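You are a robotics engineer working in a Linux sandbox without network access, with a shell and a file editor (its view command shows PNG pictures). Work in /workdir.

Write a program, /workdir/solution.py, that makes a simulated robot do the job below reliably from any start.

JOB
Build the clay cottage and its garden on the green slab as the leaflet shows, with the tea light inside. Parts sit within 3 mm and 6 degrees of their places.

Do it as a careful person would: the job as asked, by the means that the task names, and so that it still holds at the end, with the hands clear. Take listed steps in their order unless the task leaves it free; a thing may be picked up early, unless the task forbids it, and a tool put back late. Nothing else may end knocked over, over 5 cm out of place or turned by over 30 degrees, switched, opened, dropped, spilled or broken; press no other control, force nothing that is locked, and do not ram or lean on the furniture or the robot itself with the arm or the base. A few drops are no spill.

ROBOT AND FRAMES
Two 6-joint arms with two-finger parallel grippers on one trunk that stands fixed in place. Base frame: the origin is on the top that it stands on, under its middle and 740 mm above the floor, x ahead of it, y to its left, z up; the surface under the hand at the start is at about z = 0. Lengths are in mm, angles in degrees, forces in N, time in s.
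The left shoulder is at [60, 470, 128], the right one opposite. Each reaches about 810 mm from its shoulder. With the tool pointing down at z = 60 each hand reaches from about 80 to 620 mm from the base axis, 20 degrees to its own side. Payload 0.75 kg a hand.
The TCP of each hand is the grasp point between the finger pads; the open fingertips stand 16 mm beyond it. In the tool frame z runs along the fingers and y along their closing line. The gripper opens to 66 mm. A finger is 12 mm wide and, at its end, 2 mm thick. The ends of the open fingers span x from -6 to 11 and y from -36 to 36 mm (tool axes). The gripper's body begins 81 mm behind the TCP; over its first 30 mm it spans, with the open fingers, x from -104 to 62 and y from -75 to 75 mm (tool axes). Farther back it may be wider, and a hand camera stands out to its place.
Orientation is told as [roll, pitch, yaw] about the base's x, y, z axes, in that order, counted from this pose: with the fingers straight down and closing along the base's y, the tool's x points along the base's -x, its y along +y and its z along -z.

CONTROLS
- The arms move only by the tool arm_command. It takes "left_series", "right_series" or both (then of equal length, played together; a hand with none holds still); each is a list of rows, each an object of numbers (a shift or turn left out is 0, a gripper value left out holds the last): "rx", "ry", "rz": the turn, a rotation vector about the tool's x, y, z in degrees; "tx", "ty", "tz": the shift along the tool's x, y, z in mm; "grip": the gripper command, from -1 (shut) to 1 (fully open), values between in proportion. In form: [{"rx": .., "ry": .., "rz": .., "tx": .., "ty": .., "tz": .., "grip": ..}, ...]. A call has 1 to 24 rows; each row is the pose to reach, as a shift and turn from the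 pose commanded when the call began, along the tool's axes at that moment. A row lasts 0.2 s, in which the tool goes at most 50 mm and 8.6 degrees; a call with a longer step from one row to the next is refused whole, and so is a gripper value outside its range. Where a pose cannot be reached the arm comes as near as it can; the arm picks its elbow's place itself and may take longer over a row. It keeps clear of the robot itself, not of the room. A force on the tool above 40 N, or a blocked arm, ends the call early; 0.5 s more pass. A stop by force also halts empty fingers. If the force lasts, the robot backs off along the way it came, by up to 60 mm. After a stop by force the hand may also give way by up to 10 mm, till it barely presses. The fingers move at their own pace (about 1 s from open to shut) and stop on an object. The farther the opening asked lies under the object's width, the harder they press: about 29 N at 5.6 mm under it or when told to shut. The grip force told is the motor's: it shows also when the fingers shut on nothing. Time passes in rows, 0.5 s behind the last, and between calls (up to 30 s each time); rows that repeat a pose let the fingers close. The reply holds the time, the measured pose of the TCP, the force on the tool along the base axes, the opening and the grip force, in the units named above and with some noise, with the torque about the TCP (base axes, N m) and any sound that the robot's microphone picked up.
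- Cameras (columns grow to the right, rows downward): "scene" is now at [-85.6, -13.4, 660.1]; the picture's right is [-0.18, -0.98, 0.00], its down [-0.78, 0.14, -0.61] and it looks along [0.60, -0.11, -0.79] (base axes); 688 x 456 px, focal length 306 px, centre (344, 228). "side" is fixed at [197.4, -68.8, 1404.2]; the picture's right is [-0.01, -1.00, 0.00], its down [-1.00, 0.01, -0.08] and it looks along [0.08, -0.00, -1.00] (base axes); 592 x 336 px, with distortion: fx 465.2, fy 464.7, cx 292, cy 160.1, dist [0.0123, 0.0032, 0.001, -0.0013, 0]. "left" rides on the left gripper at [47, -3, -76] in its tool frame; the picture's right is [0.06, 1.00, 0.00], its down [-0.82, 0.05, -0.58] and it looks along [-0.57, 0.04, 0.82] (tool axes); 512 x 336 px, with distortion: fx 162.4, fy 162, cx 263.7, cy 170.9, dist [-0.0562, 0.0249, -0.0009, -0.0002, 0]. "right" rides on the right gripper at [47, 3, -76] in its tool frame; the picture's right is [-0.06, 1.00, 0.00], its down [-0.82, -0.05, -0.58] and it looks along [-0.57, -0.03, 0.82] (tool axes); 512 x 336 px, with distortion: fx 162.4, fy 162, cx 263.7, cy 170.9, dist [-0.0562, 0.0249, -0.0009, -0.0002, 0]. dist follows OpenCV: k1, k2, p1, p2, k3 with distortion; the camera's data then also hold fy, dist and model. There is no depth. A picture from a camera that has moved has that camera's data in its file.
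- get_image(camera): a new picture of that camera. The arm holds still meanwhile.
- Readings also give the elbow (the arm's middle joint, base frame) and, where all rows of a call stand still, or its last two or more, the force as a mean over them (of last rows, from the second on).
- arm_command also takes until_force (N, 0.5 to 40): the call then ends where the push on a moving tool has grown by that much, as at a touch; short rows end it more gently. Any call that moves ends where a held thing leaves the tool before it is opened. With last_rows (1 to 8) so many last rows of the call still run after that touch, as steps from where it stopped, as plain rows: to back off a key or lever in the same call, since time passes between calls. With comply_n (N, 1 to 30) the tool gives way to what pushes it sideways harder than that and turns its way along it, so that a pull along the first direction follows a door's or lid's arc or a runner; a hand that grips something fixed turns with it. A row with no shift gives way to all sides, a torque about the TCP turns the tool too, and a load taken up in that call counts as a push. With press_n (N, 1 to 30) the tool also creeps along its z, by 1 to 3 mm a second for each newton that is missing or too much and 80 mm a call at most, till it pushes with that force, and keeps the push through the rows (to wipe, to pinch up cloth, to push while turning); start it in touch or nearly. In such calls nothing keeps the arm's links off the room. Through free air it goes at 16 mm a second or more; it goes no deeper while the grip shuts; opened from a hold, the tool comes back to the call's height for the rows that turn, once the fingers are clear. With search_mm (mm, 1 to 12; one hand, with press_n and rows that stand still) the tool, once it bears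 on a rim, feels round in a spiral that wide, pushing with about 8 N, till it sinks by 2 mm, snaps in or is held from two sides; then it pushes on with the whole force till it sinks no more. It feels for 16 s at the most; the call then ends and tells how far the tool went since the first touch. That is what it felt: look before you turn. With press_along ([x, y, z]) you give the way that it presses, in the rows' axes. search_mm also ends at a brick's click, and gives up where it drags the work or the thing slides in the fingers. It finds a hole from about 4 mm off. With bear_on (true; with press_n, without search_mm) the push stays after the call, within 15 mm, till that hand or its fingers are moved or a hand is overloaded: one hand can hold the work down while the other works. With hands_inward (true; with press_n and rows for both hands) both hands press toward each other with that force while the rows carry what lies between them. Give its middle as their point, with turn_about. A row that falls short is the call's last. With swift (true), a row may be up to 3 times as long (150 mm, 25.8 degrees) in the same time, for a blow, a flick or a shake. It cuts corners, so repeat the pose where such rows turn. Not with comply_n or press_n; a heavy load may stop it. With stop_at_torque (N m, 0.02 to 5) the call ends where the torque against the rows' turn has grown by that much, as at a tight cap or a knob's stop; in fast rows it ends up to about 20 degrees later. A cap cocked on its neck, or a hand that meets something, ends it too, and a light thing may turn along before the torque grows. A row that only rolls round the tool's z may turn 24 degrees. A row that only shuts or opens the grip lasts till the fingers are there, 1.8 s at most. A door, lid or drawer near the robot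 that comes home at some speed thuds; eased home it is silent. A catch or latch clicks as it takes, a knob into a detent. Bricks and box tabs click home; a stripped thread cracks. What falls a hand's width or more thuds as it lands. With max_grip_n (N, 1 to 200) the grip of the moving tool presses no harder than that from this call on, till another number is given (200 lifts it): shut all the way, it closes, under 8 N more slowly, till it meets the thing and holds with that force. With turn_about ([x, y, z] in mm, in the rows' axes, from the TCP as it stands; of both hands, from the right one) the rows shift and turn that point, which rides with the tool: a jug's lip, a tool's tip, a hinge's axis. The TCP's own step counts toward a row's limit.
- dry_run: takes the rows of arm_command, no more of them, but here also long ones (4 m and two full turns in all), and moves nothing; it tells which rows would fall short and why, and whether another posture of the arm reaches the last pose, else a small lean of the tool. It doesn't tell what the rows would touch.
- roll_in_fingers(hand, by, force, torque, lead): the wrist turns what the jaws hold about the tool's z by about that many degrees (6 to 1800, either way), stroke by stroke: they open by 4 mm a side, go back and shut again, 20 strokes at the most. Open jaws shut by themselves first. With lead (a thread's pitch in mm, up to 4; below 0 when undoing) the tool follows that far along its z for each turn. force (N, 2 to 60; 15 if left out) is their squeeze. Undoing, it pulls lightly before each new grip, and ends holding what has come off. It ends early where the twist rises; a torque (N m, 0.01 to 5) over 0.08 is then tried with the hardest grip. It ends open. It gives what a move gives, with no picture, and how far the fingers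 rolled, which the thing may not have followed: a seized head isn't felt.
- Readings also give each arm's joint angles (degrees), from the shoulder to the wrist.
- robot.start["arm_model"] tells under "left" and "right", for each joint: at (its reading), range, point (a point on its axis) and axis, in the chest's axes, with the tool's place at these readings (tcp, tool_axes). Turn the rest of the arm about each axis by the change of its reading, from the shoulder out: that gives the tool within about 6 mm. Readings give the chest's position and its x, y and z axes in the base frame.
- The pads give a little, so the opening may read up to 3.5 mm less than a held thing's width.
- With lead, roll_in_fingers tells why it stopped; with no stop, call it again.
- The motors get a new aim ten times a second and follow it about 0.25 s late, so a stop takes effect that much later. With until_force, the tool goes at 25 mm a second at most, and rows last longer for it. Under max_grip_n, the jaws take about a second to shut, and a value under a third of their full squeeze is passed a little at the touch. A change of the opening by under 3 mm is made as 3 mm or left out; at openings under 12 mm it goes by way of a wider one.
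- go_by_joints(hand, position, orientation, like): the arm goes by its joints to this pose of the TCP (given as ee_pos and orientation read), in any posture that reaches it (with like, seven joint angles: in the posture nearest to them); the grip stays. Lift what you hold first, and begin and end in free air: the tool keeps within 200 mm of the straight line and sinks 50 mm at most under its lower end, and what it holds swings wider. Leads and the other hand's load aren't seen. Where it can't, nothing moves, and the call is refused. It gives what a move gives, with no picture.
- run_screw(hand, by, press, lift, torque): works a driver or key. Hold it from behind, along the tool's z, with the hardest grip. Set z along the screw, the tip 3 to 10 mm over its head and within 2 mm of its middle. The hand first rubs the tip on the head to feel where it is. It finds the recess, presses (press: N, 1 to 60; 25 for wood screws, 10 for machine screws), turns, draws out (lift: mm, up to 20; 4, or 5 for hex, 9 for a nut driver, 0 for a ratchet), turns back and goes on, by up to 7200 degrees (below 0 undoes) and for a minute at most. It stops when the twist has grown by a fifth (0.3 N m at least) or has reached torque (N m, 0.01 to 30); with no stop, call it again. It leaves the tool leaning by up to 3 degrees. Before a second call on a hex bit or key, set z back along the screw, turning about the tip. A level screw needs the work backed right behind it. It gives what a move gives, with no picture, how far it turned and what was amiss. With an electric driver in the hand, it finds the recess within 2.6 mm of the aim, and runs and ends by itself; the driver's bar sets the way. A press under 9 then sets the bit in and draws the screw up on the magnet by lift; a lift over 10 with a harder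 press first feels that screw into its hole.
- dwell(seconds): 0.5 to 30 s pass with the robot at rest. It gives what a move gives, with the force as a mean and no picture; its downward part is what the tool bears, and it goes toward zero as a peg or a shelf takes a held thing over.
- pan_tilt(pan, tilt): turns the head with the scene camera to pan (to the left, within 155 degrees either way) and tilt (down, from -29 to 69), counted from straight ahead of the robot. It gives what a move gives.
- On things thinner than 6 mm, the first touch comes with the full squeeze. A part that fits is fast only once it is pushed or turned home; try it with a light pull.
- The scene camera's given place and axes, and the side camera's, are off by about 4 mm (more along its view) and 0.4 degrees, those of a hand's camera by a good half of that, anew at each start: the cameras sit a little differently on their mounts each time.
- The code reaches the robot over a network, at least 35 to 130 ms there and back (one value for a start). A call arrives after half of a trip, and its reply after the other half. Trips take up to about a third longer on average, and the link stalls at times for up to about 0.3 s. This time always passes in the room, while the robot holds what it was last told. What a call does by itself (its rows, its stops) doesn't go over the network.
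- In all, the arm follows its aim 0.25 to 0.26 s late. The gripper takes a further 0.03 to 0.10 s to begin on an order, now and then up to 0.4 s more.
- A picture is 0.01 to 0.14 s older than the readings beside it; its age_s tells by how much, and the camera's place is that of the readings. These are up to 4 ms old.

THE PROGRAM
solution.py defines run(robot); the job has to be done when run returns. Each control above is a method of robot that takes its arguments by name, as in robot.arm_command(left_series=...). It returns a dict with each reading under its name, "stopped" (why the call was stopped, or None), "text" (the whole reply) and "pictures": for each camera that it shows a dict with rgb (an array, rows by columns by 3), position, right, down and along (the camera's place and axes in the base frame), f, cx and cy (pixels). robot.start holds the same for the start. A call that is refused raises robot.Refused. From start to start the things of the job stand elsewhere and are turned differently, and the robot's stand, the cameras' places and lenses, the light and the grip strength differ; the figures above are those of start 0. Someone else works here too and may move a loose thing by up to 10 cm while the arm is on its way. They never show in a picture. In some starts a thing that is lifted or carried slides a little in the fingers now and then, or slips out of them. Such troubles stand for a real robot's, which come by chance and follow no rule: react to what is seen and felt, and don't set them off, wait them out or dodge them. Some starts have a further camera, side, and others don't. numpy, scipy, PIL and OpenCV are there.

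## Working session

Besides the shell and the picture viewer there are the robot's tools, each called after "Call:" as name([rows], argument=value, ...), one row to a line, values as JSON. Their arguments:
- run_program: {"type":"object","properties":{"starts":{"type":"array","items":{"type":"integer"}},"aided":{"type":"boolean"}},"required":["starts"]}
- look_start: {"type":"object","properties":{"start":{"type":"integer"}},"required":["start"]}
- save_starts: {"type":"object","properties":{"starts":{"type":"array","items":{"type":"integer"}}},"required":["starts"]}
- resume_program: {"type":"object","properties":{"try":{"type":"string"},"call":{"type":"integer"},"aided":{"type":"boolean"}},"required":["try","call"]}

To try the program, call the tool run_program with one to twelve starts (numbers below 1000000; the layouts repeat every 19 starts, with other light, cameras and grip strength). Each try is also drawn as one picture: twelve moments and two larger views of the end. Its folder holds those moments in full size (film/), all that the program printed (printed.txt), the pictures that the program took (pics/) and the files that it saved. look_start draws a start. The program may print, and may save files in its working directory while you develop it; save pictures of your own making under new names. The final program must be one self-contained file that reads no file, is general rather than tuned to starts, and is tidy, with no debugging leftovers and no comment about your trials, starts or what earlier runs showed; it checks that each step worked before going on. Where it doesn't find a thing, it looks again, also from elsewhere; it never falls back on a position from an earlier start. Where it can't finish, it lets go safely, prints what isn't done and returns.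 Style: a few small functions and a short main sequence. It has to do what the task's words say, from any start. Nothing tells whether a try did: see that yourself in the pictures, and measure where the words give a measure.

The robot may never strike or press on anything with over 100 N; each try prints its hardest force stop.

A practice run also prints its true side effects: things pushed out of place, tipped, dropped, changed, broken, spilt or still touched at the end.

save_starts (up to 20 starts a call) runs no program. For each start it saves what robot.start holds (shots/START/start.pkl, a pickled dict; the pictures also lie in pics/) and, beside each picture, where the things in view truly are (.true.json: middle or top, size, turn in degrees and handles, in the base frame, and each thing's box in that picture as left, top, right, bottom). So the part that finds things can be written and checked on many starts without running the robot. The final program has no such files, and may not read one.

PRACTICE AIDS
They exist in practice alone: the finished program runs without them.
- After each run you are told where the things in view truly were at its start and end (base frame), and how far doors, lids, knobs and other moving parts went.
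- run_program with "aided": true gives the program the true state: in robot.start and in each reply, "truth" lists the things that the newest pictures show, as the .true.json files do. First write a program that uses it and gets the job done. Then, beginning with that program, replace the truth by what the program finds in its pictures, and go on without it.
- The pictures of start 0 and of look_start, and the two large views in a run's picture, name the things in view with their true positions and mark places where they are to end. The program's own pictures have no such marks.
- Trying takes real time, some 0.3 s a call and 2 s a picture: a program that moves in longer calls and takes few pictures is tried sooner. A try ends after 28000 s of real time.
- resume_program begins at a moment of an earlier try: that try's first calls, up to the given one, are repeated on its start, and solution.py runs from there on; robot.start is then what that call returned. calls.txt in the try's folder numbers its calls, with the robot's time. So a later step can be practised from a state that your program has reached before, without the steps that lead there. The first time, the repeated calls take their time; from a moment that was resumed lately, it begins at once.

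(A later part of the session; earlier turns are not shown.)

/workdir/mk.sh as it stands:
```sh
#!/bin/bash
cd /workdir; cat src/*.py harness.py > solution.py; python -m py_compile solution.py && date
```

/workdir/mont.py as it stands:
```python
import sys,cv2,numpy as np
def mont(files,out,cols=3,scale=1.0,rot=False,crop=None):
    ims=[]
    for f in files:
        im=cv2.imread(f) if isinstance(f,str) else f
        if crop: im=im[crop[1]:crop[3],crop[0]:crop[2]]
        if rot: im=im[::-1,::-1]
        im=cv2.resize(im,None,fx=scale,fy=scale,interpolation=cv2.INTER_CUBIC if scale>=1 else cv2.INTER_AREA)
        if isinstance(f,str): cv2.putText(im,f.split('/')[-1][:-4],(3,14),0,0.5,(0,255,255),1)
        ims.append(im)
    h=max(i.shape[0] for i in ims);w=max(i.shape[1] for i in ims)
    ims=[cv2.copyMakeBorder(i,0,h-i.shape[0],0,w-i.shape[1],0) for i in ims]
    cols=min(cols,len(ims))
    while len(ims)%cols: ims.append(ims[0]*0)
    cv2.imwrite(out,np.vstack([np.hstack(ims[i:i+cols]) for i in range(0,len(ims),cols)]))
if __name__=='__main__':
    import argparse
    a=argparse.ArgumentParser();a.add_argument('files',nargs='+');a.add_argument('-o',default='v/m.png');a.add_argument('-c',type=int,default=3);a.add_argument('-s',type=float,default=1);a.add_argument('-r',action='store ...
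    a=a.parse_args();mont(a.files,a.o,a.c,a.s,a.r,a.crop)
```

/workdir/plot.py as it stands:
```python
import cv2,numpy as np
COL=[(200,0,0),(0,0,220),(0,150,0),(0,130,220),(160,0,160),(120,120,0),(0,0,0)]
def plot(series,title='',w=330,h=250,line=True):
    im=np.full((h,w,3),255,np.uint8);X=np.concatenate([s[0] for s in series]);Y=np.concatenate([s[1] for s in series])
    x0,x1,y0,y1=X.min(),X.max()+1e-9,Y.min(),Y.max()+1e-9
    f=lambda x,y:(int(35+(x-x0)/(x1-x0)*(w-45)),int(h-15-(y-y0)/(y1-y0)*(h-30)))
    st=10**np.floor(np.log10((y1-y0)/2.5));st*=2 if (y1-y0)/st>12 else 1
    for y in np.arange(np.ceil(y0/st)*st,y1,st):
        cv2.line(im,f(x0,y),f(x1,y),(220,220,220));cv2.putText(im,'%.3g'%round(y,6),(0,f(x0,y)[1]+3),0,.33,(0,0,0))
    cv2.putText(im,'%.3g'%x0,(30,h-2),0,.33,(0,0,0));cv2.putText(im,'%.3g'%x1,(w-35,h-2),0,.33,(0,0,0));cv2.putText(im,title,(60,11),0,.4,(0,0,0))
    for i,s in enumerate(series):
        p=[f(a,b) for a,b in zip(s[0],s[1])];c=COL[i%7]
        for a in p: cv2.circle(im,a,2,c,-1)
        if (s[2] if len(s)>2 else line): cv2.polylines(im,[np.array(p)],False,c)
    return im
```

Call:
run_program(starts=[171,172,173,174,175,176,177,178,179,180], aided=false)

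```text
start 171: the program ran to its end; ended at 1368 s after 733 calls; force stops 0; side effects: none; picture: runs/024_start171/film.png
truly, at the start (base frame, mm): green clay garden slab middle [401.0, -7.0, 19.0], turned -96.0 degrees; battery tea light middle [268.0, 23.0, 26.0], turned -106.0 degrees; cottage back wall middle [476.0, 230.0, 46.0], turned -90.0 degrees; cottage doorway wall middle [421.0, 230.0, 46.0], turned -90.0 degrees; blue clay door middle [256.0, 230.0, 42.0], turned -90.0 degrees; cottage gable wall middle [366.0, 230.0, 57.0], turned -90.0 degrees; cottage gable wall middle [311.0, 230.0, 57.0], turned -90.0 degrees; red clay roof middle [456.0, -210.0, 41.0], turned -90.0 degrees; square clay chimney middle [534.0, -340.0, 25.0], turned 136.0 degrees; clay tree trunk middle [446.0, -385.0, 44.0], turned -90.0 degrees; clay tree crown middle [341.0, -200.0, 30.0], turned -90.0 degrees; white clay fence middle [381.0, -355.0, 36.0], turned -90.0 degrees; red clay toadstool middle [220.0, -264.0, 27.0], turned 65.0 degrees; red clay toadstool middle [176.0, -380.0, 18.0], turned 153.0 degrees; red clay toadstool middle [171.0, -231.0, 18.0], turned -147.0 degrees; slab rack middle [371.0, 230.0, 18.0], turned -90.0 degrees
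truly, at the end (base frame, mm): green clay garden slab middle [401.0, -7.0, 19.0], turned -96.0 degrees; battery tea light middle [422.0, 21.0, 40.0], turned -92.0 degrees; cottage back wall middle [454.0, 17.0, 49.0], turned -96.0 degrees; cottage doorway wall middle [390.0, 24.0, 49.0], turned -96.0 degrees; blue clay door middle [392.0, 39.0, 40.0], turned -96.0 degrees; cottage gable wall middle [418.0, -22.0, 71.0], turned -6.0 degrees; cottage gable wall middle [427.0, 63.0, 71.0], turned -6.0 degrees; red clay roof middle [423.0, 21.0, 103.0], turned -96.0 degrees; square clay chimney middle [420.0, -5.0, 139.0], turned -96.0 degrees; clay tree trunk middle [428.0, -88.0, 46.0], turned 23.0 degrees; clay tree crown middle [428.0, -89.0, 84.0], turned -150.0 degrees; white clay fence middle [338.0, -59.0, 38.0], turned -96.0 degrees; red clay toadstool middle [335.0, 3.0, 35.0], turned -94.0 degrees; red clay toadstool middle [374.0, -93.0, 35.0], turned -71.0 degrees; red clay toadstool middle [356.0, 86.0, 35.0], turned 77.0 degrees; garden pieces block middle [361.0, -355.0, 18.0], turned -90.0 degrees
Trying again: the right arm didn't get there (out of reach).
The cottage and its garden are built.

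start 172: the program ran to its end; ended at 1455 s after 776 calls; force stops 0; side effects: none; picture: runs/024_start172/film.png
truly, at the start (base frame, mm): green clay garden slab middle [361.0, 0.0, 19.0], turned -90.0 degrees; battery tea light middle [111.0, -114.0, 17.0], turned 173.0 degrees; cottage back wall middle [476.0, 230.0, 46.0], turned -90.0 degrees; cottage doorway wall middle [421.0, 230.0, 46.0], turned -90.0 degrees; blue clay door middle [256.0, 230.0, 42.0], turned -90.0 degrees; cottage gable wall middle [366.0, 230.0, 57.0], turned -90.0 degrees; cottage gable wall middle [311.0, 230.0, 57.0], turned -90.0 degrees; red clay roof middle [456.0, -210.0, 41.0], turned -90.0 degrees; square clay chimney middle [498.0, -341.0, 25.0], turned 131.0 degrees; clay tree trunk middle [446.0, -385.0, 44.0], turned -90.0 degrees; clay tree crown middle [341.0, -200.0, 30.0], turned -90.0 degrees; white clay fence middle [381.0, -355.0, 36.0], turned -90.0 degrees; red clay toadstool middle [231.0, -189.0, 27.0], turned 133.0 degrees; red clay toadstool middle [183.0, -382.0, 18.0], turned 33.0 degrees; red clay toadstool middle [194.0, -287.0, 18.0], turned 105.0 degrees; slab rack middle [371.0, 230.0, 18.0], turned -90.0 degrees
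truly, at the end (base frame, mm): green clay garden slab middle [361.0, 0.0, 19.0], turned -90.0 degrees; battery tea light middle [379.0, 30.0, 40.0], turned 60.0 degrees; cottage back wall middle [411.0, 30.0, 49.0], turned -90.0 degrees; cottage doorway wall middle [347.0, 30.0, 49.0], turned -90.0 degrees; blue clay door middle [347.0, 44.0, 40.0], turned -90.0 degrees; cottage gable wall middle [380.0, -13.0, 71.0], turned 0.0 degrees; cottage gable wall middle [379.0, 72.0, 71.0], turned 0.0 degrees; red clay roof middle [380.0, 29.0, 103.0], turned -90.0 degrees; square clay chimney middle [379.0, 3.0, 139.0], turned -180.0 degrees; clay tree trunk middle [396.0, -78.0, 46.0], turned 23.0 degrees; clay tree crown middle [396.0, -78.0, 84.0], turned -143.0 degrees; white clay fence middle [303.0, -58.0, 38.0], turned 90.0 degrees; red clay toadstool middle [306.0, 88.0, 35.0], turned 11.0 degrees; red clay toadstool middle [343.0, -88.0, 35.0], turned -169.0 degrees; red clay toadstool middle [294.0, 3.0, 35.0], turned -103.0 degrees; garden pieces block middle [361.0, -355.0, 18.0], turned -90.0 degrees
Trying again: the right arm didn't get there (out of reach).
Trying again: the right arm didn't get there (out of reach).
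The cottage and its garden are built.

start 173: the program ran to its end; ended at 1573 s after 462 calls; force stops 0; side effects: none; picture: runs/024_start173/film.png
truly, at the start (base frame, mm): green clay garden slab middle [361.0, 0.0, 19.0], turned -90.0 degrees; battery tea light middle [195.0, -28.0, 23.0], turned 31.0 degrees; cottage back wall middle [476.0, 230.0, 46.0], turned -90.0 degrees; cottage doorway wall middle [421.0, 230.0, 46.0], turned -90.0 degrees; blue clay door middle [256.0, 230.0, 42.0], turned -90.0 degrees; cottage gable wall middle [366.0, 230.0, 57.0], turned -90.0 degrees; cottage gable wall middle [311.0, 230.0, 57.0], turned -90.0 degrees; red clay roof middle [456.0, -210.0, 41.0], turned -90.0 degrees; square clay chimney middle [512.0, -384.0, 25.0], turned 18.0 degrees; clay tree trunk middle [446.0, -385.0, 44.0], turned -90.0 degrees; clay tree crown middle [341.0, -200.0, 30.0], turned -90.0 degrees; white clay fence middle [381.0, -355.0, 36.0], turned -90.0 degrees; red clay toadstool middle [249.0, -127.0, 27.0], turned -9.0 degrees; red clay toadstool middle [188.0, -256.0, 18.0], turned -130.0 degrees; red clay toadstool middle [228.0, -206.0, 26.0], turned 136.0 degrees; cottage ware board middle [371.0, 0.0, 5.0], turned -90.0 degrees
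truly, at the end (base frame, mm): green clay garden slab middle [361.0, 0.0, 19.0], turned -90.0 degrees; battery tea light middle [379.0, 30.0, 40.0], turned 84.0 degrees; cottage back wall middle [476.0, 230.0, 46.0], turned -90.0 degrees; cottage doorway wall middle [421.0, 230.0, 46.0], turned -90.0 degrees; blue clay door middle [347.0, 44.0, 40.0], turned -90.0 degrees; cottage gable wall middle [366.0, 230.0, 57.0], turned -90.0 degrees; cottage gable wall middle [311.0, 230.0, 57.0], turned -90.0 degrees; red clay roof middle [456.0, -210.0, 41.0], turned -90.0 degrees; square clay chimney middle [512.0, -384.0, 25.0], turned 18.0 degrees; clay tree trunk middle [446.0, -385.0, 44.0], turned -90.0 degrees; clay tree crown middle [341.0, -200.0, 30.0], turned -90.0 degrees; white clay fence middle [381.0, -355.0, 36.0], turned -90.0 degrees; red clay toadstool middle [249.0, -127.0, 27.0], turned -9.0 degrees; red clay toadstool middle [188.0, -256.0, 18.0], turned -130.0 degrees; red clay toadstool middle [228.0, -206.0, 26.0], turned 136.0 degrees; garden pieces block middle [361.0, -355.0, 18.0], turned -90.0 degrees
Trying again: the back wall is not where it was seen.
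Trying again: the back wall is not where it was seen.
Trying again: the back wall is not where it was seen.
Trying again: the back wall is not where it was seen.
Trying again: the back wall is not where it was seen.
Trying again: the back wall is not where it was seen.
Trying again: the back wall is not where it was seen.
Trying again: the back wall is not where it was seen.
Trying again: the back wall is not where it was seen.
Trying again: the back wall is not where it was seen.
Trying again: the back wall is not where it was seen.
Trying again: the back wall is not where it was seen.
Stopping: the back wall could not be put in its place.
Not done: back wall, doorway wall, gable, gable, roof, chimney, trunk, crown, fence, toadstool, toadstool, toadstool.

start 174: the program ran to its end; ended at 1384 s after 750 calls; force stops 0; side effects: none; picture: runs/024_start174/film.png
truly, at the start (base frame, mm): green clay garden slab middle [366.0, 16.0, 19.0], turned -14.0 degrees; battery tea light middle [154.0, 42.0, 17.0], turned 178.0 degrees; cottage back wall middle [476.0, 230.0, 46.0], turned -90.0 degrees; cottage doorway wall middle [421.0, 230.0, 46.0], turned -90.0 degrees; blue clay door middle [256.0, 230.0, 42.0], turned -90.0 degrees; cottage gable wall middle [366.0, 230.0, 57.0], turned -90.0 degrees; cottage gable wall middle [311.0, 230.0, 57.0], turned -90.0 degrees; red clay roof middle [467.0, -182.0, 41.0], turned -84.0 degrees; square clay chimney middle [531.0, -301.0, 25.0], turned -117.0 degrees; clay tree trunk middle [446.0, -385.0, 44.0], turned -90.0 degrees; clay tree crown middle [341.0, -200.0, 30.0], turned -90.0 degrees; white clay fence middle [381.0, -355.0, 36.0], turned -90.0 degrees; red clay toadstool middle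 [136.0, -80.0, 9.0], turned -115.0 degrees; red clay toadstool middle [179.0, -358.0, 18.0], turned -17.0 degrees; red clay toadstool middle [169.0, -193.0, 18.0], turned -21.0 degrees; slab rack middle [371.0, 230.0, 18.0], turned -90.0 degrees
truly, at the end (base frame, mm): green clay garden slab middle [366.0, 16.0, 19.0], turned -14.0 degrees; battery tea light middle [342.0, 40.0, 40.0], turned 167.0 degrees; cottage back wall middle [349.0, 72.0, 49.0], turned -14.0 degrees; cottage doorway wall middle [334.0, 10.0, 49.0], turned -14.0 degrees; blue clay door middle [320.0, 13.0, 40.0], turned -14.0 degrees; cottage gable wall middle [384.0, 31.0, 71.0], turned -104.0 degrees; cottage gable wall middle [300.0, 52.0, 71.0], turned -104.0 degrees; red clay roof middle [342.0, 41.0, 103.0], turned -14.0 degrees; square clay chimney middle [367.0, 35.0, 139.0], turned -15.0 degrees; clay tree trunk middle [450.0, 31.0, 46.0], turned 58.0 degrees; clay tree crown middle [450.0, 31.0, 84.0], turned -104.0 degrees; white clay fence middle [408.0, -55.0, 38.0], turned 166.0 degrees; red clay toadstool middle [267.0, -15.0, 35.0], turned -158.0 degrees; red clay toadstool middle [347.0, -48.0, 35.0], turned -136.0 degrees; red clay toadstool middle [447.0, -23.0, 35.0], turned -121.0 degrees; garden pieces block middle [360.0, -355.0, 18.0], turned -90.0 degrees
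The cottage and its garden are built.

start 175: the program ran to its end; ended at 1538 s after 809 calls; force stops 0; side effects: none; picture: runs/024_start175/film.png
truly, at the start (base frame, mm): green clay garden slab middle [385.0, 11.0, 19.0], turned 100.0 degrees; battery tea light middle [116.0, -192.0, 17.0], turned -58.0 degrees; cottage back wall middle [476.0, 230.0, 46.0], turned -90.0 degrees; cottage doorway wall middle [421.0, 230.0, 46.0], turned -90.0 degrees; blue clay door middle [256.0, 230.0, 42.0], turned -90.0 degrees; cottage gable wall middle [366.0, 230.0, 57.0], turned -90.0 degrees; cottage gable wall middle [311.0, 230.0, 57.0], turned -90.0 degrees; red clay roof middle [456.0, -210.0, 41.0], turned -90.0 degrees; square clay chimney middle [555.0, -301.0, 16.0], turned 64.0 degrees; clay tree trunk middle [446.0, -385.0, 44.0], turned -90.0 degrees; clay tree crown middle [341.0, -200.0, 30.0], turned -90.0 degrees; white clay fence middle [381.0, -355.0, 36.0], turned -90.0 degrees; red clay toadstool middle [171.0, -326.0, 18.0], turned 80.0 degrees; red clay toadstool middle [195.0, -441.0, 18.0], turned -145.0 degrees; red clay toadstool middle [199.0, -392.0, 18.0], turned -147.0 degrees; garden pieces block middle [361.0, -355.0, 18.0], turned -90.0 degrees
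truly, at the end (base frame, mm): green clay garden slab middle [385.0, 11.0, 19.0], turned 100.0 degrees; battery tea light middle [373.0, -21.0, 40.0], turned -115.0 degrees; cottage back wall middle [341.0, -27.0, 49.0], turned -80.0 degrees; cottage doorway wall middle [404.0, -17.0, 49.0], turned 100.0 degrees; blue clay door middle [406.0, -30.0, 40.0], turned -80.0 degrees; cottage gable wall middle [381.0, -64.0, 71.0], turned 9.0 degrees; cottage gable wall middle [366.0, 20.0, 71.0], turned 9.0 degrees; red clay roof middle [373.0, -22.0, 103.0], turned 100.0 degrees; square clay chimney middle [369.0, 4.0, 139.0], turned -169.0 degrees; clay tree trunk middle [338.0, 82.0, 46.0], turned -20.0 degrees; clay tree crown middle [338.0, 83.0, 84.0], turned 153.0 degrees; white clay fence middle [433.0, 78.0, 38.0], turned 100.0 degrees; red clay toadstool middle [388.0, 100.0, 35.0], turned -144.0 degrees; red clay toadstool middle [455.0, -66.0, 35.0], turned 149.0 degrees; red clay toadstool middle [452.0, 19.0, 35.0], turned 41.0 degrees; garden pieces block middle [362.0, -355.0, 18.0], turned -90.0 degrees
Trying again: the chimney is not where it was seen.
The cottage and its garden are built.

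start 176: the program ran to its end; ended at 1409 s after 753 calls; force stops 0; side effects: none; picture: runs/024_start176/film.png
truly, at the start (base frame, mm): green clay garden slab middle [311.0, -50.0, 19.0], turned -90.0 degrees; battery tea light middle [70.0, -131.0, 17.0], turned 130.0 degrees; cottage back wall middle [426.0, 180.0, 46.0], turned -90.0 degrees; cottage doorway wall middle [371.0, 180.0, 46.0], turned -90.0 degrees; blue clay door middle [206.0, 180.0, 42.0], turned -90.0 degrees; cottage gable wall middle [316.0, 180.0, 57.0], turned -90.0 degrees; cottage gable wall middle [261.0, 180.0, 57.0], turned -90.0 degrees; red clay roof middle [406.0, -260.0, 41.0], turned -90.0 degrees; square clay chimney middle [471.0, -388.0, 25.0], turned 56.0 degrees; clay tree trunk middle [396.0, -435.0, 44.0], turned -90.0 degrees; clay tree crown middle [291.0, -250.0, 30.0], turned -90.0 degrees; white clay fence middle [331.0, -405.0, 36.0], turned -90.0 degrees; red clay toadstool middle [148.0, -244.0, 18.0], turned -2.0 degrees; red clay toadstool middle [215.0, -212.0, 27.0], turned 65.0 degrees; red clay toadstool middle [147.0, -342.0, 18.0], turned -105.0 degrees; slab rack middle [321.0, 180.0, 18.0], turned -90.0 degrees
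truly, at the end (base frame, mm): green clay garden slab middle [311.0, -50.0, 19.0], turned -90.0 degrees; battery tea light middle [329.0, -19.0, 40.0], turned 122.0 degrees; cottage back wall middle [361.0, -20.0, 49.0], turned -90.0 degrees; cottage doorway wall middle [297.0, -20.0, 49.0], turned -90.0 degrees; blue clay door middle [297.0, -5.0, 40.0], turned -90.0 degrees; cottage gable wall middle [330.0, -63.0, 71.0], turned 0.0 degrees; cottage gable wall middle [329.0, 23.0, 71.0], turned 0.0 degrees; red clay roof middle [330.0, -20.0, 103.0], turned -89.0 degrees; square clay chimney middle [330.0, -46.0, 139.0], turned -179.0 degrees; clay tree trunk middle [346.0, -128.0, 46.0], turned 38.0 degrees; clay tree crown middle [347.0, -127.0, 84.0], turned -128.0 degrees; white clay fence middle [253.0, -107.0, 38.0], turned 90.0 degrees; red clay toadstool middle [244.0, -46.0, 35.0], turned 148.0 degrees; red clay toadstool middle [256.0, 38.0, 35.0], turned -77.0 degrees; red clay toadstool middle [293.0, -137.0, 35.0], turned 68.0 degrees; garden pieces block middle [311.0, -405.0, 18.0], turned -90.0 degrees
Trying again: the right arm didn't get there (out of reach).
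The cottage and its garden are built.

start 177: the program ran to its end; ended at 1587 s after 830 calls; force stops 0; side effects: none; picture: runs/024_start177/film.png
truly, at the start (base frame, mm): green clay garden slab middle [380.0, 26.0, 19.0], turned 94.0 degrees; battery tea light middle [309.0, -139.0, 26.0], turned 74.0 degrees; cottage back wall middle [476.0, 230.0, 46.0], turned -90.0 degrees; cottage doorway wall middle [421.0, 230.0, 46.0], turned -90.0 degrees; blue clay door middle [256.0, 230.0, 42.0], turned -90.0 degrees; cottage gable wall middle [366.0, 230.0, 57.0], turned -90.0 degrees; cottage gable wall middle [311.0, 230.0, 57.0], turned -90.0 degrees; red clay roof middle [456.0, -210.0, 41.0], turned -90.0 degrees; square clay chimney middle [429.0, -452.0, 16.0], turned 76.0 degrees; clay tree trunk middle [446.0, -385.0, 44.0], turned -90.0 degrees; clay tree crown middle [341.0, -200.0, 30.0], turned -90.0 degrees; white clay fence middle [381.0, -355.0, 36.0], turned -90.0 degrees; red clay toadstool middle [177.0, -119.0, 18.0], turned 1.0 degrees; red clay toadstool middle [192.0, -400.0, 18.0], turned 78.0 degrees; red clay toadstool middle [174.0, -178.0, 18.0], turned -164.0 degrees; slab rack middle [371.0, 230.0, 18.0], turned -90.0 degrees
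truly, at the end (base frame, mm): green clay garden slab middle [381.0, 27.0, 19.0], turned 94.0 degrees; battery tea light middle [365.0, -4.0, 40.0], turned 178.0 degrees; cottage back wall middle [333.0, -7.0, 49.0], turned -86.0 degrees; cottage doorway wall middle [397.0, -2.0, 49.0], turned 94.0 degrees; blue clay door middle [397.0, -16.0, 40.0], turned -86.0 degrees; cottage gable wall middle [369.0, -48.0, 71.0], turned 4.0 degrees; cottage gable wall middle [363.0, 38.0, 71.0], turned 4.0 degrees; red clay roof middle [366.0, -4.0, 103.0], turned 94.0 degrees; square clay chimney middle [364.0, 21.0, 139.0], turned 95.0 degrees; clay tree trunk middle [341.0, 102.0, 46.0], turned -18.0 degrees; clay tree crown middle [341.0, 102.0, 84.0], turned -169.0 degrees; white clay fence middle [435.0, 88.0, 38.0], turned -86.0 degrees; red clay toadstool middle [393.0, 115.0, 35.0], turned -59.0 degrees; red clay toadstool middle [442.0, -57.0, 35.0], turned 62.0 degrees; red clay toadstool middle [448.0, 28.0, 35.0], turned -34.0 degrees; garden pieces block middle [362.0, -355.0, 18.0], turned -90.0 degrees
Trying again: the right arm didn't get there (out of reach).
The cottage and its garden are built.

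start 178: the program ran to its end; ended at 1451 s after 770 calls; force stops 0; side effects: none; picture: runs/024_start178/film.png
truly, at the start (base frame, mm): green clay garden slab middle [409.0, 14.0, 19.0], turned -101.0 degrees; battery tea light middle [230.0, 9.0, 26.0], turned 70.0 degrees; cottage back wall middle [476.0, 230.0, 46.0], turned -90.0 degrees; cottage doorway wall middle [421.0, 230.0, 46.0], turned -90.0 degrees; blue clay door middle [256.0, 230.0, 42.0], turned -90.0 degrees; cottage gable wall middle [366.0, 230.0, 57.0], turned -90.0 degrees; cottage gable wall middle [311.0, 230.0, 57.0], turned -90.0 degrees; red clay roof middle [456.0, -210.0, 41.0], turned -90.0 degrees; square clay chimney middle [530.0, -367.0, 25.0], turned 5.0 degrees; clay tree trunk middle [446.0, -385.0, 44.0], turned -90.0 degrees; clay tree crown middle [341.0, -200.0, 30.0], turned -90.0 degrees; white clay fence middle [381.0, -355.0, 36.0], turned -90.0 degrees; red clay toadstool middle [186.0, -163.0, 18.0], turned -47.0 degrees; red clay toadstool middle [164.0, -317.0, 18.0], turned 109.0 degrees; red clay toadstool middle [326.0, -355.0, 33.0], turned -90.0 degrees; cottage ware board middle [371.0, 0.0, 5.0], turned -90.0 degrees
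truly, at the end (base frame, mm): green clay garden slab middle [409.0, 14.0, 19.0], turned -101.0 degrees; battery tea light middle [433.0, 41.0, 40.0], turned -159.0 degrees; cottage back wall middle [464.0, 35.0, 49.0], turned -101.0 degrees; cottage doorway wall middle [402.0, 47.0, 49.0], turned -101.0 degrees; blue clay door middle [404.0, 61.0, 40.0], turned -101.0 degrees; cottage gable wall middle [425.0, -2.0, 71.0], turned -11.0 degrees; cottage gable wall middle [442.0, 83.0, 71.0], turned -11.0 degrees; red clay roof middle [434.0, 41.0, 103.0], turned -101.0 degrees; square clay chimney middle [429.0, 15.0, 139.0], turned -11.0 degrees; clay tree trunk middle [429.0, -69.0, 46.0], turned 23.0 degrees; clay tree crown middle [429.0, -68.0, 84.0], turned -153.0 degrees; white clay fence middle [342.0, -31.0, 38.0], turned 79.0 degrees; red clay toadstool middle [372.0, 111.0, 35.0], turned -69.0 degrees; red clay toadstool middle [375.0, -68.0, 35.0], turned -34.0 degrees; red clay toadstool middle [344.0, 31.0, 35.0], turned -54.0 degrees; garden pieces block middle [361.0, -355.0, 18.0], turned -90.0 degrees
Trying again: the toadstool has moved.
Trying again: the toadstool is not where it was seen.
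The cottage and its garden are built.

start 179: the program ran to its end; ended at 1444 s after 758 calls; force stops 0; side effects: none; picture: runs/024_start179/film.png
truly, at the start (base frame, mm): green clay garden slab middle [418.0, -24.0, 19.0], turned 90.0 degrees; battery tea light middle [268.0, 108.0, 26.0], turned -77.0 degrees; cottage back wall middle [476.0, 230.0, 46.0], turned -90.0 degrees; cottage doorway wall middle [421.0, 230.0, 46.0], turned -90.0 degrees; blue clay door middle [256.0, 230.0, 42.0], turned -90.0 degrees; cottage gable wall middle [366.0, 230.0, 57.0], turned -90.0 degrees; cottage gable wall middle [311.0, 230.0, 57.0], turned -90.0 degrees; red clay roof middle [456.0, -210.0, 41.0], turned -90.0 degrees; square clay chimney middle [510.0, -297.0, 25.0], turned -58.0 degrees; clay tree trunk middle [446.0, -385.0, 44.0], turned -90.0 degrees; clay tree crown middle [341.0, -200.0, 30.0], turned -90.0 degrees; white clay fence middle [381.0, -355.0, 36.0], turned -90.0 degrees; red clay toadstool middle [186.0, -142.0, 18.0], turned -93.0 degrees; red clay toadstool middle [263.0, -229.0, 27.0], turned -71.0 degrees; red clay toadstool middle [186.0, -206.0, 18.0], turned -66.0 degrees; slab rack middle [371.0, 230.0, 18.0], turned -90.0 degrees
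truly, at the end (base frame, mm): green clay garden slab middle [418.0, -24.0, 19.0], turned 90.0 degrees; battery tea light middle [400.0, -54.0, 40.0], turned -120.0 degrees; cottage back wall middle [368.0, -54.0, 49.0], turned -90.0 degrees; cottage doorway wall middle [432.0, -54.0, 49.0], turned 90.0 degrees; blue clay door middle [432.0, -69.0, 40.0], turned -90.0 degrees; cottage gable wall middle [400.0, -97.0, 71.0], turned 0.0 degrees; cottage gable wall middle [400.0, -12.0, 71.0], turned 0.0 degrees; red clay roof middle [400.0, -55.0, 103.0], turned 90.0 degrees; square clay chimney middle [400.0, -28.0, 139.0], turned -1.0 degrees; clay tree trunk middle [383.0, 54.0, 46.0], turned -32.0 degrees; clay tree crown middle [383.0, 54.0, 84.0], turned 149.0 degrees; white clay fence middle [477.0, 33.0, 38.0], turned -90.0 degrees; red clay toadstool middle [437.0, 64.0, 35.0], turned -160.0 degrees; red clay toadstool middle [485.0, -28.0, 35.0], turned -81.0 degrees; red clay toadstool middle [473.0, -112.0, 35.0], turned -106.0 degrees; garden pieces block middle [361.0, -355.0, 18.0], turned -90.0 degrees
The cottage and its garden are built.

start 180: the program ran to its end; ended at 1511 s after 776 calls; force stops 0; side effects: none; picture: runs/024_start180/film.png
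truly, at the start (base frame, mm): green clay garden slab middle [357.0, -35.0, 19.0], turned 107.0 degrees; battery tea light middle [108.0, -10.0, 17.0], turned 177.0 degrees; cottage back wall middle [426.0, 180.0, 46.0], turned -90.0 degrees; cottage doorway wall middle [371.0, 180.0, 46.0], turned -90.0 degrees; blue clay door middle [206.0, 180.0, 42.0], turned -90.0 degrees; cottage gable wall middle [316.0, 180.0, 57.0], turned -90.0 degrees; cottage gable wall middle [261.0, 180.0, 57.0], turned -90.0 degrees; red clay roof middle [406.0, -260.0, 41.0], turned -90.0 degrees; square clay chimney middle [518.0, -322.0, 16.0], turned -130.0 degrees; clay tree trunk middle [396.0, -435.0, 44.0], turned -90.0 degrees; clay tree crown middle [291.0, -250.0, 30.0], turned -90.0 degrees; white clay fence middle [331.0, -405.0, 36.0], turned -90.0 degrees; red clay toadstool middle [151.0, -181.0, 18.0], turned 105.0 degrees; red clay toadstool middle [115.0, -362.0, 18.0], turned -84.0 degrees; red clay toadstool middle [132.0, -228.0, 13.0], turned -80.0 degrees; slab rack middle [321.0, 180.0, 18.0], turned -90.0 degrees
truly, at the end (base frame, mm): green clay garden slab middle [357.0, -36.0, 19.0], turned 107.0 degrees; battery tea light middle [349.0, -70.0, 40.0], turned 122.0 degrees; cottage back wall middle [317.0, -79.0, 49.0], turned -73.0 degrees; cottage doorway wall middle [379.0, -61.0, 49.0], turned 107.0 degrees; blue clay door middle [383.0, -74.0, 40.0], turned -73.0 degrees; cottage gable wall middle [360.0, -111.0, 71.0], turned -163.0 degrees; cottage gable wall middle [335.0, -29.0, 71.0], turned -163.0 degrees; red clay roof middle [348.0, -71.0, 103.0], turned 107.0 degrees; square clay chimney middle [340.0, -46.0, 139.0], turned 17.0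 degrees; clay tree trunk middle [301.0, 29.0, 46.0], turned -24.0 degrees; clay tree crown middle [300.0, 29.0, 84.0], turned 114.0 degrees; white clay fence middle [395.0, 37.0, 38.0], turned 107.0 degrees; red clay toadstool middle [349.0, 53.0, 35.0], turned 97.0 degrees; red clay toadstool middle [436.0, -103.0, 35.0], turned 157.0 degrees; red clay toadstool middle [422.0, -19.0, 35.0], turned -102.0 degrees; garden pieces block middle [311.0, -405.0, 18.0], turned -90.0 degrees
Trying again: the tea light has moved.
The cottage and its garden are built.
```

```bash
cd /workdir; ls runs/024_start173 runs/024_start173/pics | head -20; ls runs/024_start173/pics | wc -l; grep -n get_image runs/024_start173/calls.txt | sed -n '55,90p' | cut -c1-120; cat dev.py
```

```text
runs/024_start173:
calls.txt
film
film.png
pics
printed.txt
solution.py

runs/024_start173/pics:
000_left.json
000_left.png
000_right.json
000_right.png
000_scene.json
000_scene.png
000_side.json
000_side.png
007_scene.json
007_scene.png
011_left.json
272
178:178 393.5 s get_image
181:181 399.0 s get_image
184:184 413.6 s get_image
187:187 420.2 s get_image
193:193 452.8 s get_image
197:197 461.2 s get_image
200:200 466.7 s get_image
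203:203 484.6 s get_image
207:207 492.1 s get_image
211:211 520.4 s get_image
217:217 562.3 s get_image
221:221 570.6 s get_image
224:224 576.1 s get_image
227:227 589.3 s get_image
231:231 598.4 s get_image
234:234 619.4 s get_image
238:238 627.7 s get_image
241:241 633.1 s get_image
244:244 657.6 s get_image
248:248 666.9 s get_image
252:252 690.3 s get_image
256:256 698.5 s get_image
259:259 704.0 s get_image
262:262 730.8 s get_image
266:266 740.9 s get_image
270:270 767.2 s get_image
273:273 791.2 s get_image
277:277 799.4 s get_image
280:280 804.9 s get_image
283:283 831.9 s get_image
288:288 846.0 s get_image
291:291 868.6 s get_image
294:294 875.5 s get_image
297:297 892.4 s get_image
301:301 900.8 s get_image
304:304 906.2 s get_image
import glob,pickle,json,time,sys
_LOG=[];VERBOSE=False
def note(*a):
    if VERBOSE: print(*[round(x,2) if isinstance(x,float) else x for x in a])
def snap(*a): pass
for _f in sorted(glob.glob('/workdir/src/[a-y]_*.py')): exec(compile(open(_f).read(),_f,'exec'))
np.set_printoptions(precision=2,suppress=True,linewidth=200)
NAMES={'garden slab':SLAB,'tea light':LIGHT,'back wall':BACK,'doorway wall':FRONT,'clay door':DOOR,'gable':GABLE,'roof':ROOF,'chimney':CHIMNEY,'trunk':TRUNK,'crown':CROWN,'fence':FENCE,'toadstool':TOADSTOOL,'board':BOARD}
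def true_things(tr):
    out=[]
    for t in tr:
        k=[v for n,v in NAMES.items() if n in t['name']]
        if not k: continue
        k=k[0];th=Thing(k,shift(*t['centre'])@turn(z=t['yaw'] if k is not BOARD else -90)@shift(*-k.solid.middle));th.tilt=t['tilt'];out.append(th)
        if k is BOARD: out.pop()
        if k is DOOR:
            c=np.array(t['centre'])+[115,-230,0];out+=[Thing(BOARD,shift(c[0],c[1],9)@turn(z=-90)),Thing(RACK,shift(c[0],c[1]+230,27)@turn(z=-90)),Thing(BLOCK,shift(c[0]-10,c[1]-355,27)@turn(z=-90))]
            out[-1].tilt=out[-2].tilt=out[-3].tilt=0
    return out
class Fake:
    Refused=KeyError
    def __init__(s,n): s.start=pickle.load(open(f'/workdir/shots/{n}/start.pkl','rb'))
def shot_truth(n): return true_things(json.load(open(glob.glob(f'/workdir/shots/{n}/pics/*scene.true.json')[0]))['things'])
import os
from mont import mont
from plot import plot
def load(run):
    s,L=pickle.load(open(f'/workdir/runs/{run}/log.pkl','rb'))
    F=sorted((f for f in glob.glob(f'/workdir/runs/{run}/pics/*.png') if '/000_' not in f),key=lambda f:int(f.split('/')[-1].split('_')[0]));i=0
    for n,kw,o in L:
        for c,p in o.get('pictures',{}).items():
            if i<len(F):
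                assert c in F[i].split('/')[-1],(c,F[i]);p['file']=F[i];i+=1
    return s,L
def withrgb(p): return dict(p,rgb=cv2.imread(p['file'])[...,::-1].copy())
def run_views(run):
    s,L=load(run);r=type('R',(),dict(start=s,Refused=KeyError));A={h:Arm(r,h) for h in('left','right')};V=[]
    for n,kw,o in L:
        if 'left_ee_pos' in o:
            for a in A.values(): a.read(o)
        if n=='get_image':
            c=kw['camera'];p=withrgb(o['pictures'][c])
            if c=='scene': v=View(p,camera_pose(p))
            else: a=A[c];v=View(p,a.tool@a.lens);v.mask_fingers(a.lens,a.width,3);v.q=a.q
            v.cam=c;v.truth=o.get('truth');v.pic=p;V.append(v)
    return A,V
def overlay(v,things,sc=2,box=None,others=(),col=(255,0,255)):
    im=v.image.astype(np.uint8)[...,::-1].copy();im[cv2.morphologyEx(v.mask,cv2.MORPH_GRADIENT,np.ones((2,2)))>0]=(255,255,0)
    im=cv2.resize(im,None,fx=sc,fy=sc,interpolation=cv2.INTER_CUBIC)
    for t in things:
        for u in v.edges(t,list(things)+list(others),3/sc).pixels: cv2.circle(im,tuple(int(round(x)) for x in (u+.5)*sc-.5),0,col,-1)
    if box is not None:
        m=300*sc;im=cv2.copyMakeBorder(im,m,m,m,m,0);b=(np.clip(box,-290,900)*sc).astype(int)+m;im=im[b[1]:b[3],b[0]:b[2]]
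    return np.ascontiguousarray(im[::-1,::-1]) if v.size[0]==512 else im
def cal_views(run):
    A,V=run_views(run);th=true_things(V[0].truth);E,VT,TT=pickle.load(open(f'/workdir/runs/{run}/cal.pkl','rb'))
    for a,e in zip(A.values(),E): a.chain=Chain(a.chain.side,e)
    for t,T in zip(th+V,TT+VT): t.T=T
    for v in V[1:]: v.mask[3:-3,3:-3]=0;v.mask_fingers(A[v.cam].lens,66,0)
    return A,V,th
KINDS={k.name:k for k in (SLAB,RACK,BLOCK,BOARD,*GRASPS)}
@functools.cache
def _loaded(run): return load(run)+(pickle.load(open(f'/workdir/runs/{run}/snap.pkl','rb')),)
def restore(run,i):
    """builder, views and extra thing of a snapshot"""
    s,L,S=_loaded(run);S=S[i];B=Builder(type('R',(),dict(start=s,Refused=KeyError)));W=B.table
    for t,(n,T) in zip(W.stands+[W.board]+W.parts,S['things']): t.T=T
    for a,(e,q,w,h,hold) in zip(B.arms,S['arms']): a.chain=Chain(a.chain.side,e);a.q=a.target=a.aim=q;a.width=w;a.held=None if h is None else W.parts[h];a.hold=hold
    V=[]
    for m,T,balls,q in S['views']:
        o=L[m[0]][2];v=View(withrgb(o['pictures'][m[1]]),T,balls,B.lookout.woods[m[1]]);v.q=q;v.cam=m[1];v.truth=o.get('truth');v.meta=m
        if m[1]!='scene': v.mask_fingers(*m[2:])
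        V.append(v)
    return B,V,S['extra'] and Thing(KINDS[S['extra'][0]],S['extra'][1])
```

View /workdir/runs/024_start173/film.png

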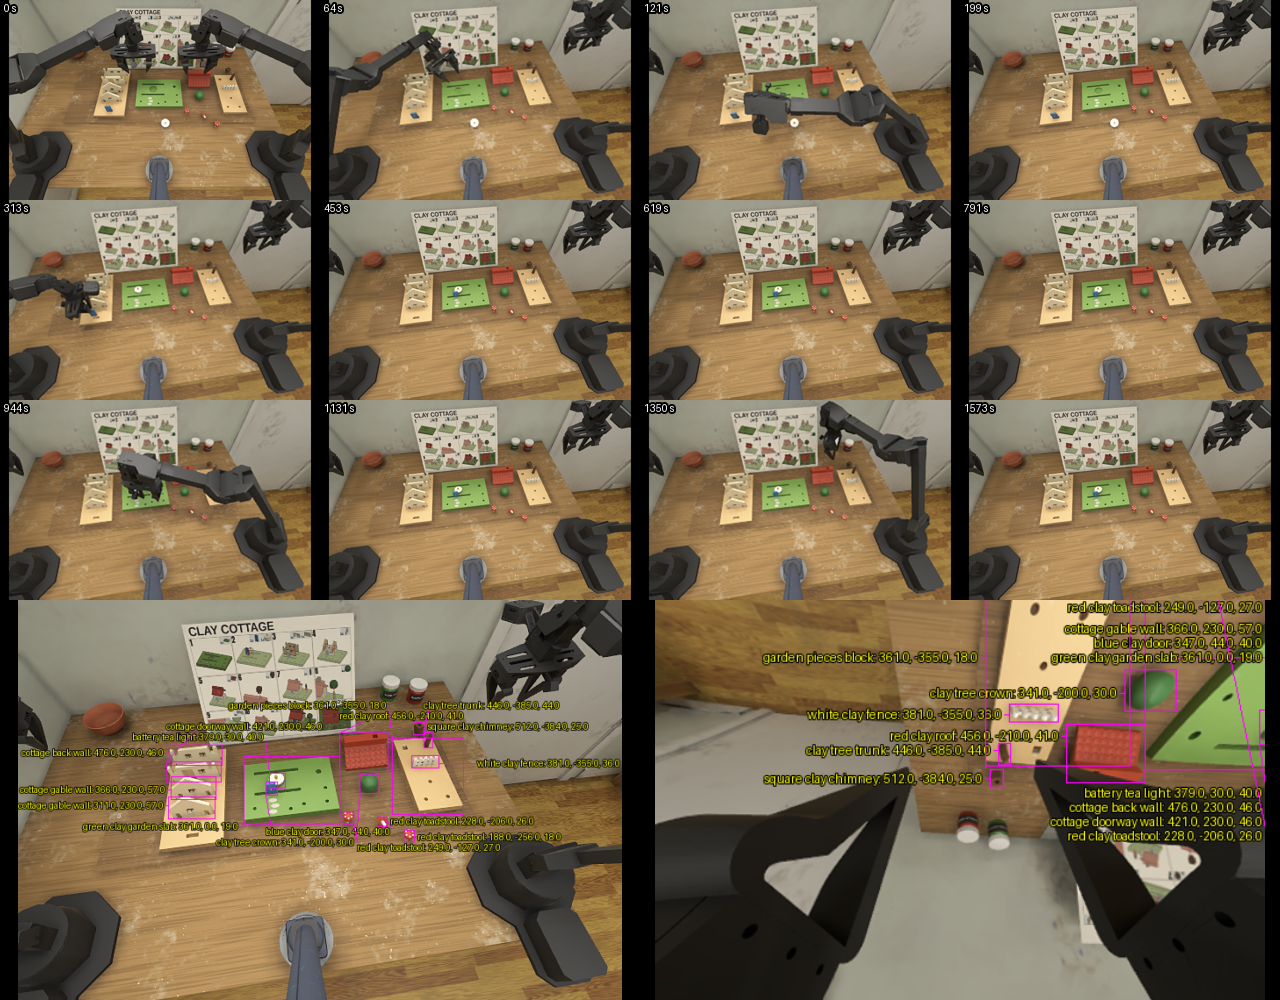

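```bash
cd /workdir && ./mk.sh && cat >> solution.py <<'E'
_note0 = note
def note(*a):
    _note0(*a)
    if sum('TROUBLE' in t for t in _TXT) >= 3 and a[0] == 'TROUBLE' or (a[0] == '==== FILL' and a[1] == 'gable'): raise KeyError('enough')
E
```

```text
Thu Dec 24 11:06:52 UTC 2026
```

Call:
run_program(starts=[173], aided=true)

```text
start 173: the program ran to its end; ended at 526 s after 258 calls; force stops 0; side effects: none; picture: runs/025_start173/film.png
truly, at the start (base frame, mm): green clay garden slab middle [361.0, 0.0, 19.0], turned -90.0 degrees; battery tea light middle [195.0, -28.0, 23.0], turned 31.0 degrees; cottage back wall middle [476.0, 230.0, 46.0], turned -90.0 degrees; cottage doorway wall middle [421.0, 230.0, 46.0], turned -90.0 degrees; blue clay door middle [256.0, 230.0, 42.0], turned -90.0 degrees; cottage gable wall middle [366.0, 230.0, 57.0], turned -90.0 degrees; cottage gable wall middle [311.0, 230.0, 57.0], turned -90.0 degrees; red clay roof middle [456.0, -210.0, 41.0], turned -90.0 degrees; square clay chimney middle [512.0, -384.0, 25.0], turned 18.0 degrees; clay tree trunk middle [446.0, -385.0, 44.0], turned -90.0 degrees; clay tree crown middle [341.0, -200.0, 30.0], turned -90.0 degrees; white clay fence middle [381.0, -355.0, 36.0], turned -90.0 degrees; red clay toadstool middle [249.0, -127.0, 27.0], turned -9.0 degrees; red clay toadstool middle [188.0, -256.0, 18.0], turned -130.0 degrees; red clay toadstool middle [228.0, -206.0, 26.0], turned 136.0 degrees; cottage ware board middle [371.0, 0.0, 5.0], turned -90.0 degrees
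truly, at the end (base frame, mm): green clay garden slab middle [361.0, 0.0, 19.0], turned -90.0 degrees; battery tea light middle [379.0, 30.0, 40.0], turned 80.0 degrees; cottage back wall middle [411.0, 30.0, 49.0], turned -90.0 degrees; cottage doorway wall middle [347.0, 30.0, 49.0], turned -90.0 degrees; blue clay door middle [347.0, 44.0, 40.0], turned -90.0 degrees; cottage gable wall middle [366.0, 230.0, 57.0], turned -90.0 degrees; cottage gable wall middle [311.0, 230.0, 57.0], turned -90.0 degrees; red clay roof middle [456.0, -210.0, 41.0], turned -90.0 degrees; square clay chimney middle [512.0, -384.0, 25.0], turned 18.0 degrees; clay tree trunk middle [446.0, -385.0, 44.0], turned -90.0 degrees; clay tree crown middle [341.0, -200.0, 30.0], turned -90.0 degrees; white clay fence middle [381.0, -355.0, 36.0], turned -90.0 degrees; red clay toadstool middle [249.0, -127.0, 27.0], turned -9.0 degrees; red clay toadstool middle [188.0, -256.0, 18.0], turned -130.0 degrees; red clay toadstool middle [228.0, -206.0, 26.0], turned 136.0 degrees; garden pieces block middle [361.0, -355.0, 18.0], turned -90.0 degrees
", seat.kind.name) #dev
    ~~~~^^^^^^^^^^^^^^^^^^^^^^^^^^^^^
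  File "solution.py", line 1944, in note
    if sum('TROUBLE' in t for t in _TXT) >= 3 and a[0] == 'TROUBLE' or (a[0] == '==== FILL' and a[1] == 'gable'): raise KeyError('enough')
                                                                                                                  ^^^^^^^^^^^^^^^^^^^^^^^^
KeyError: 'enough'
```

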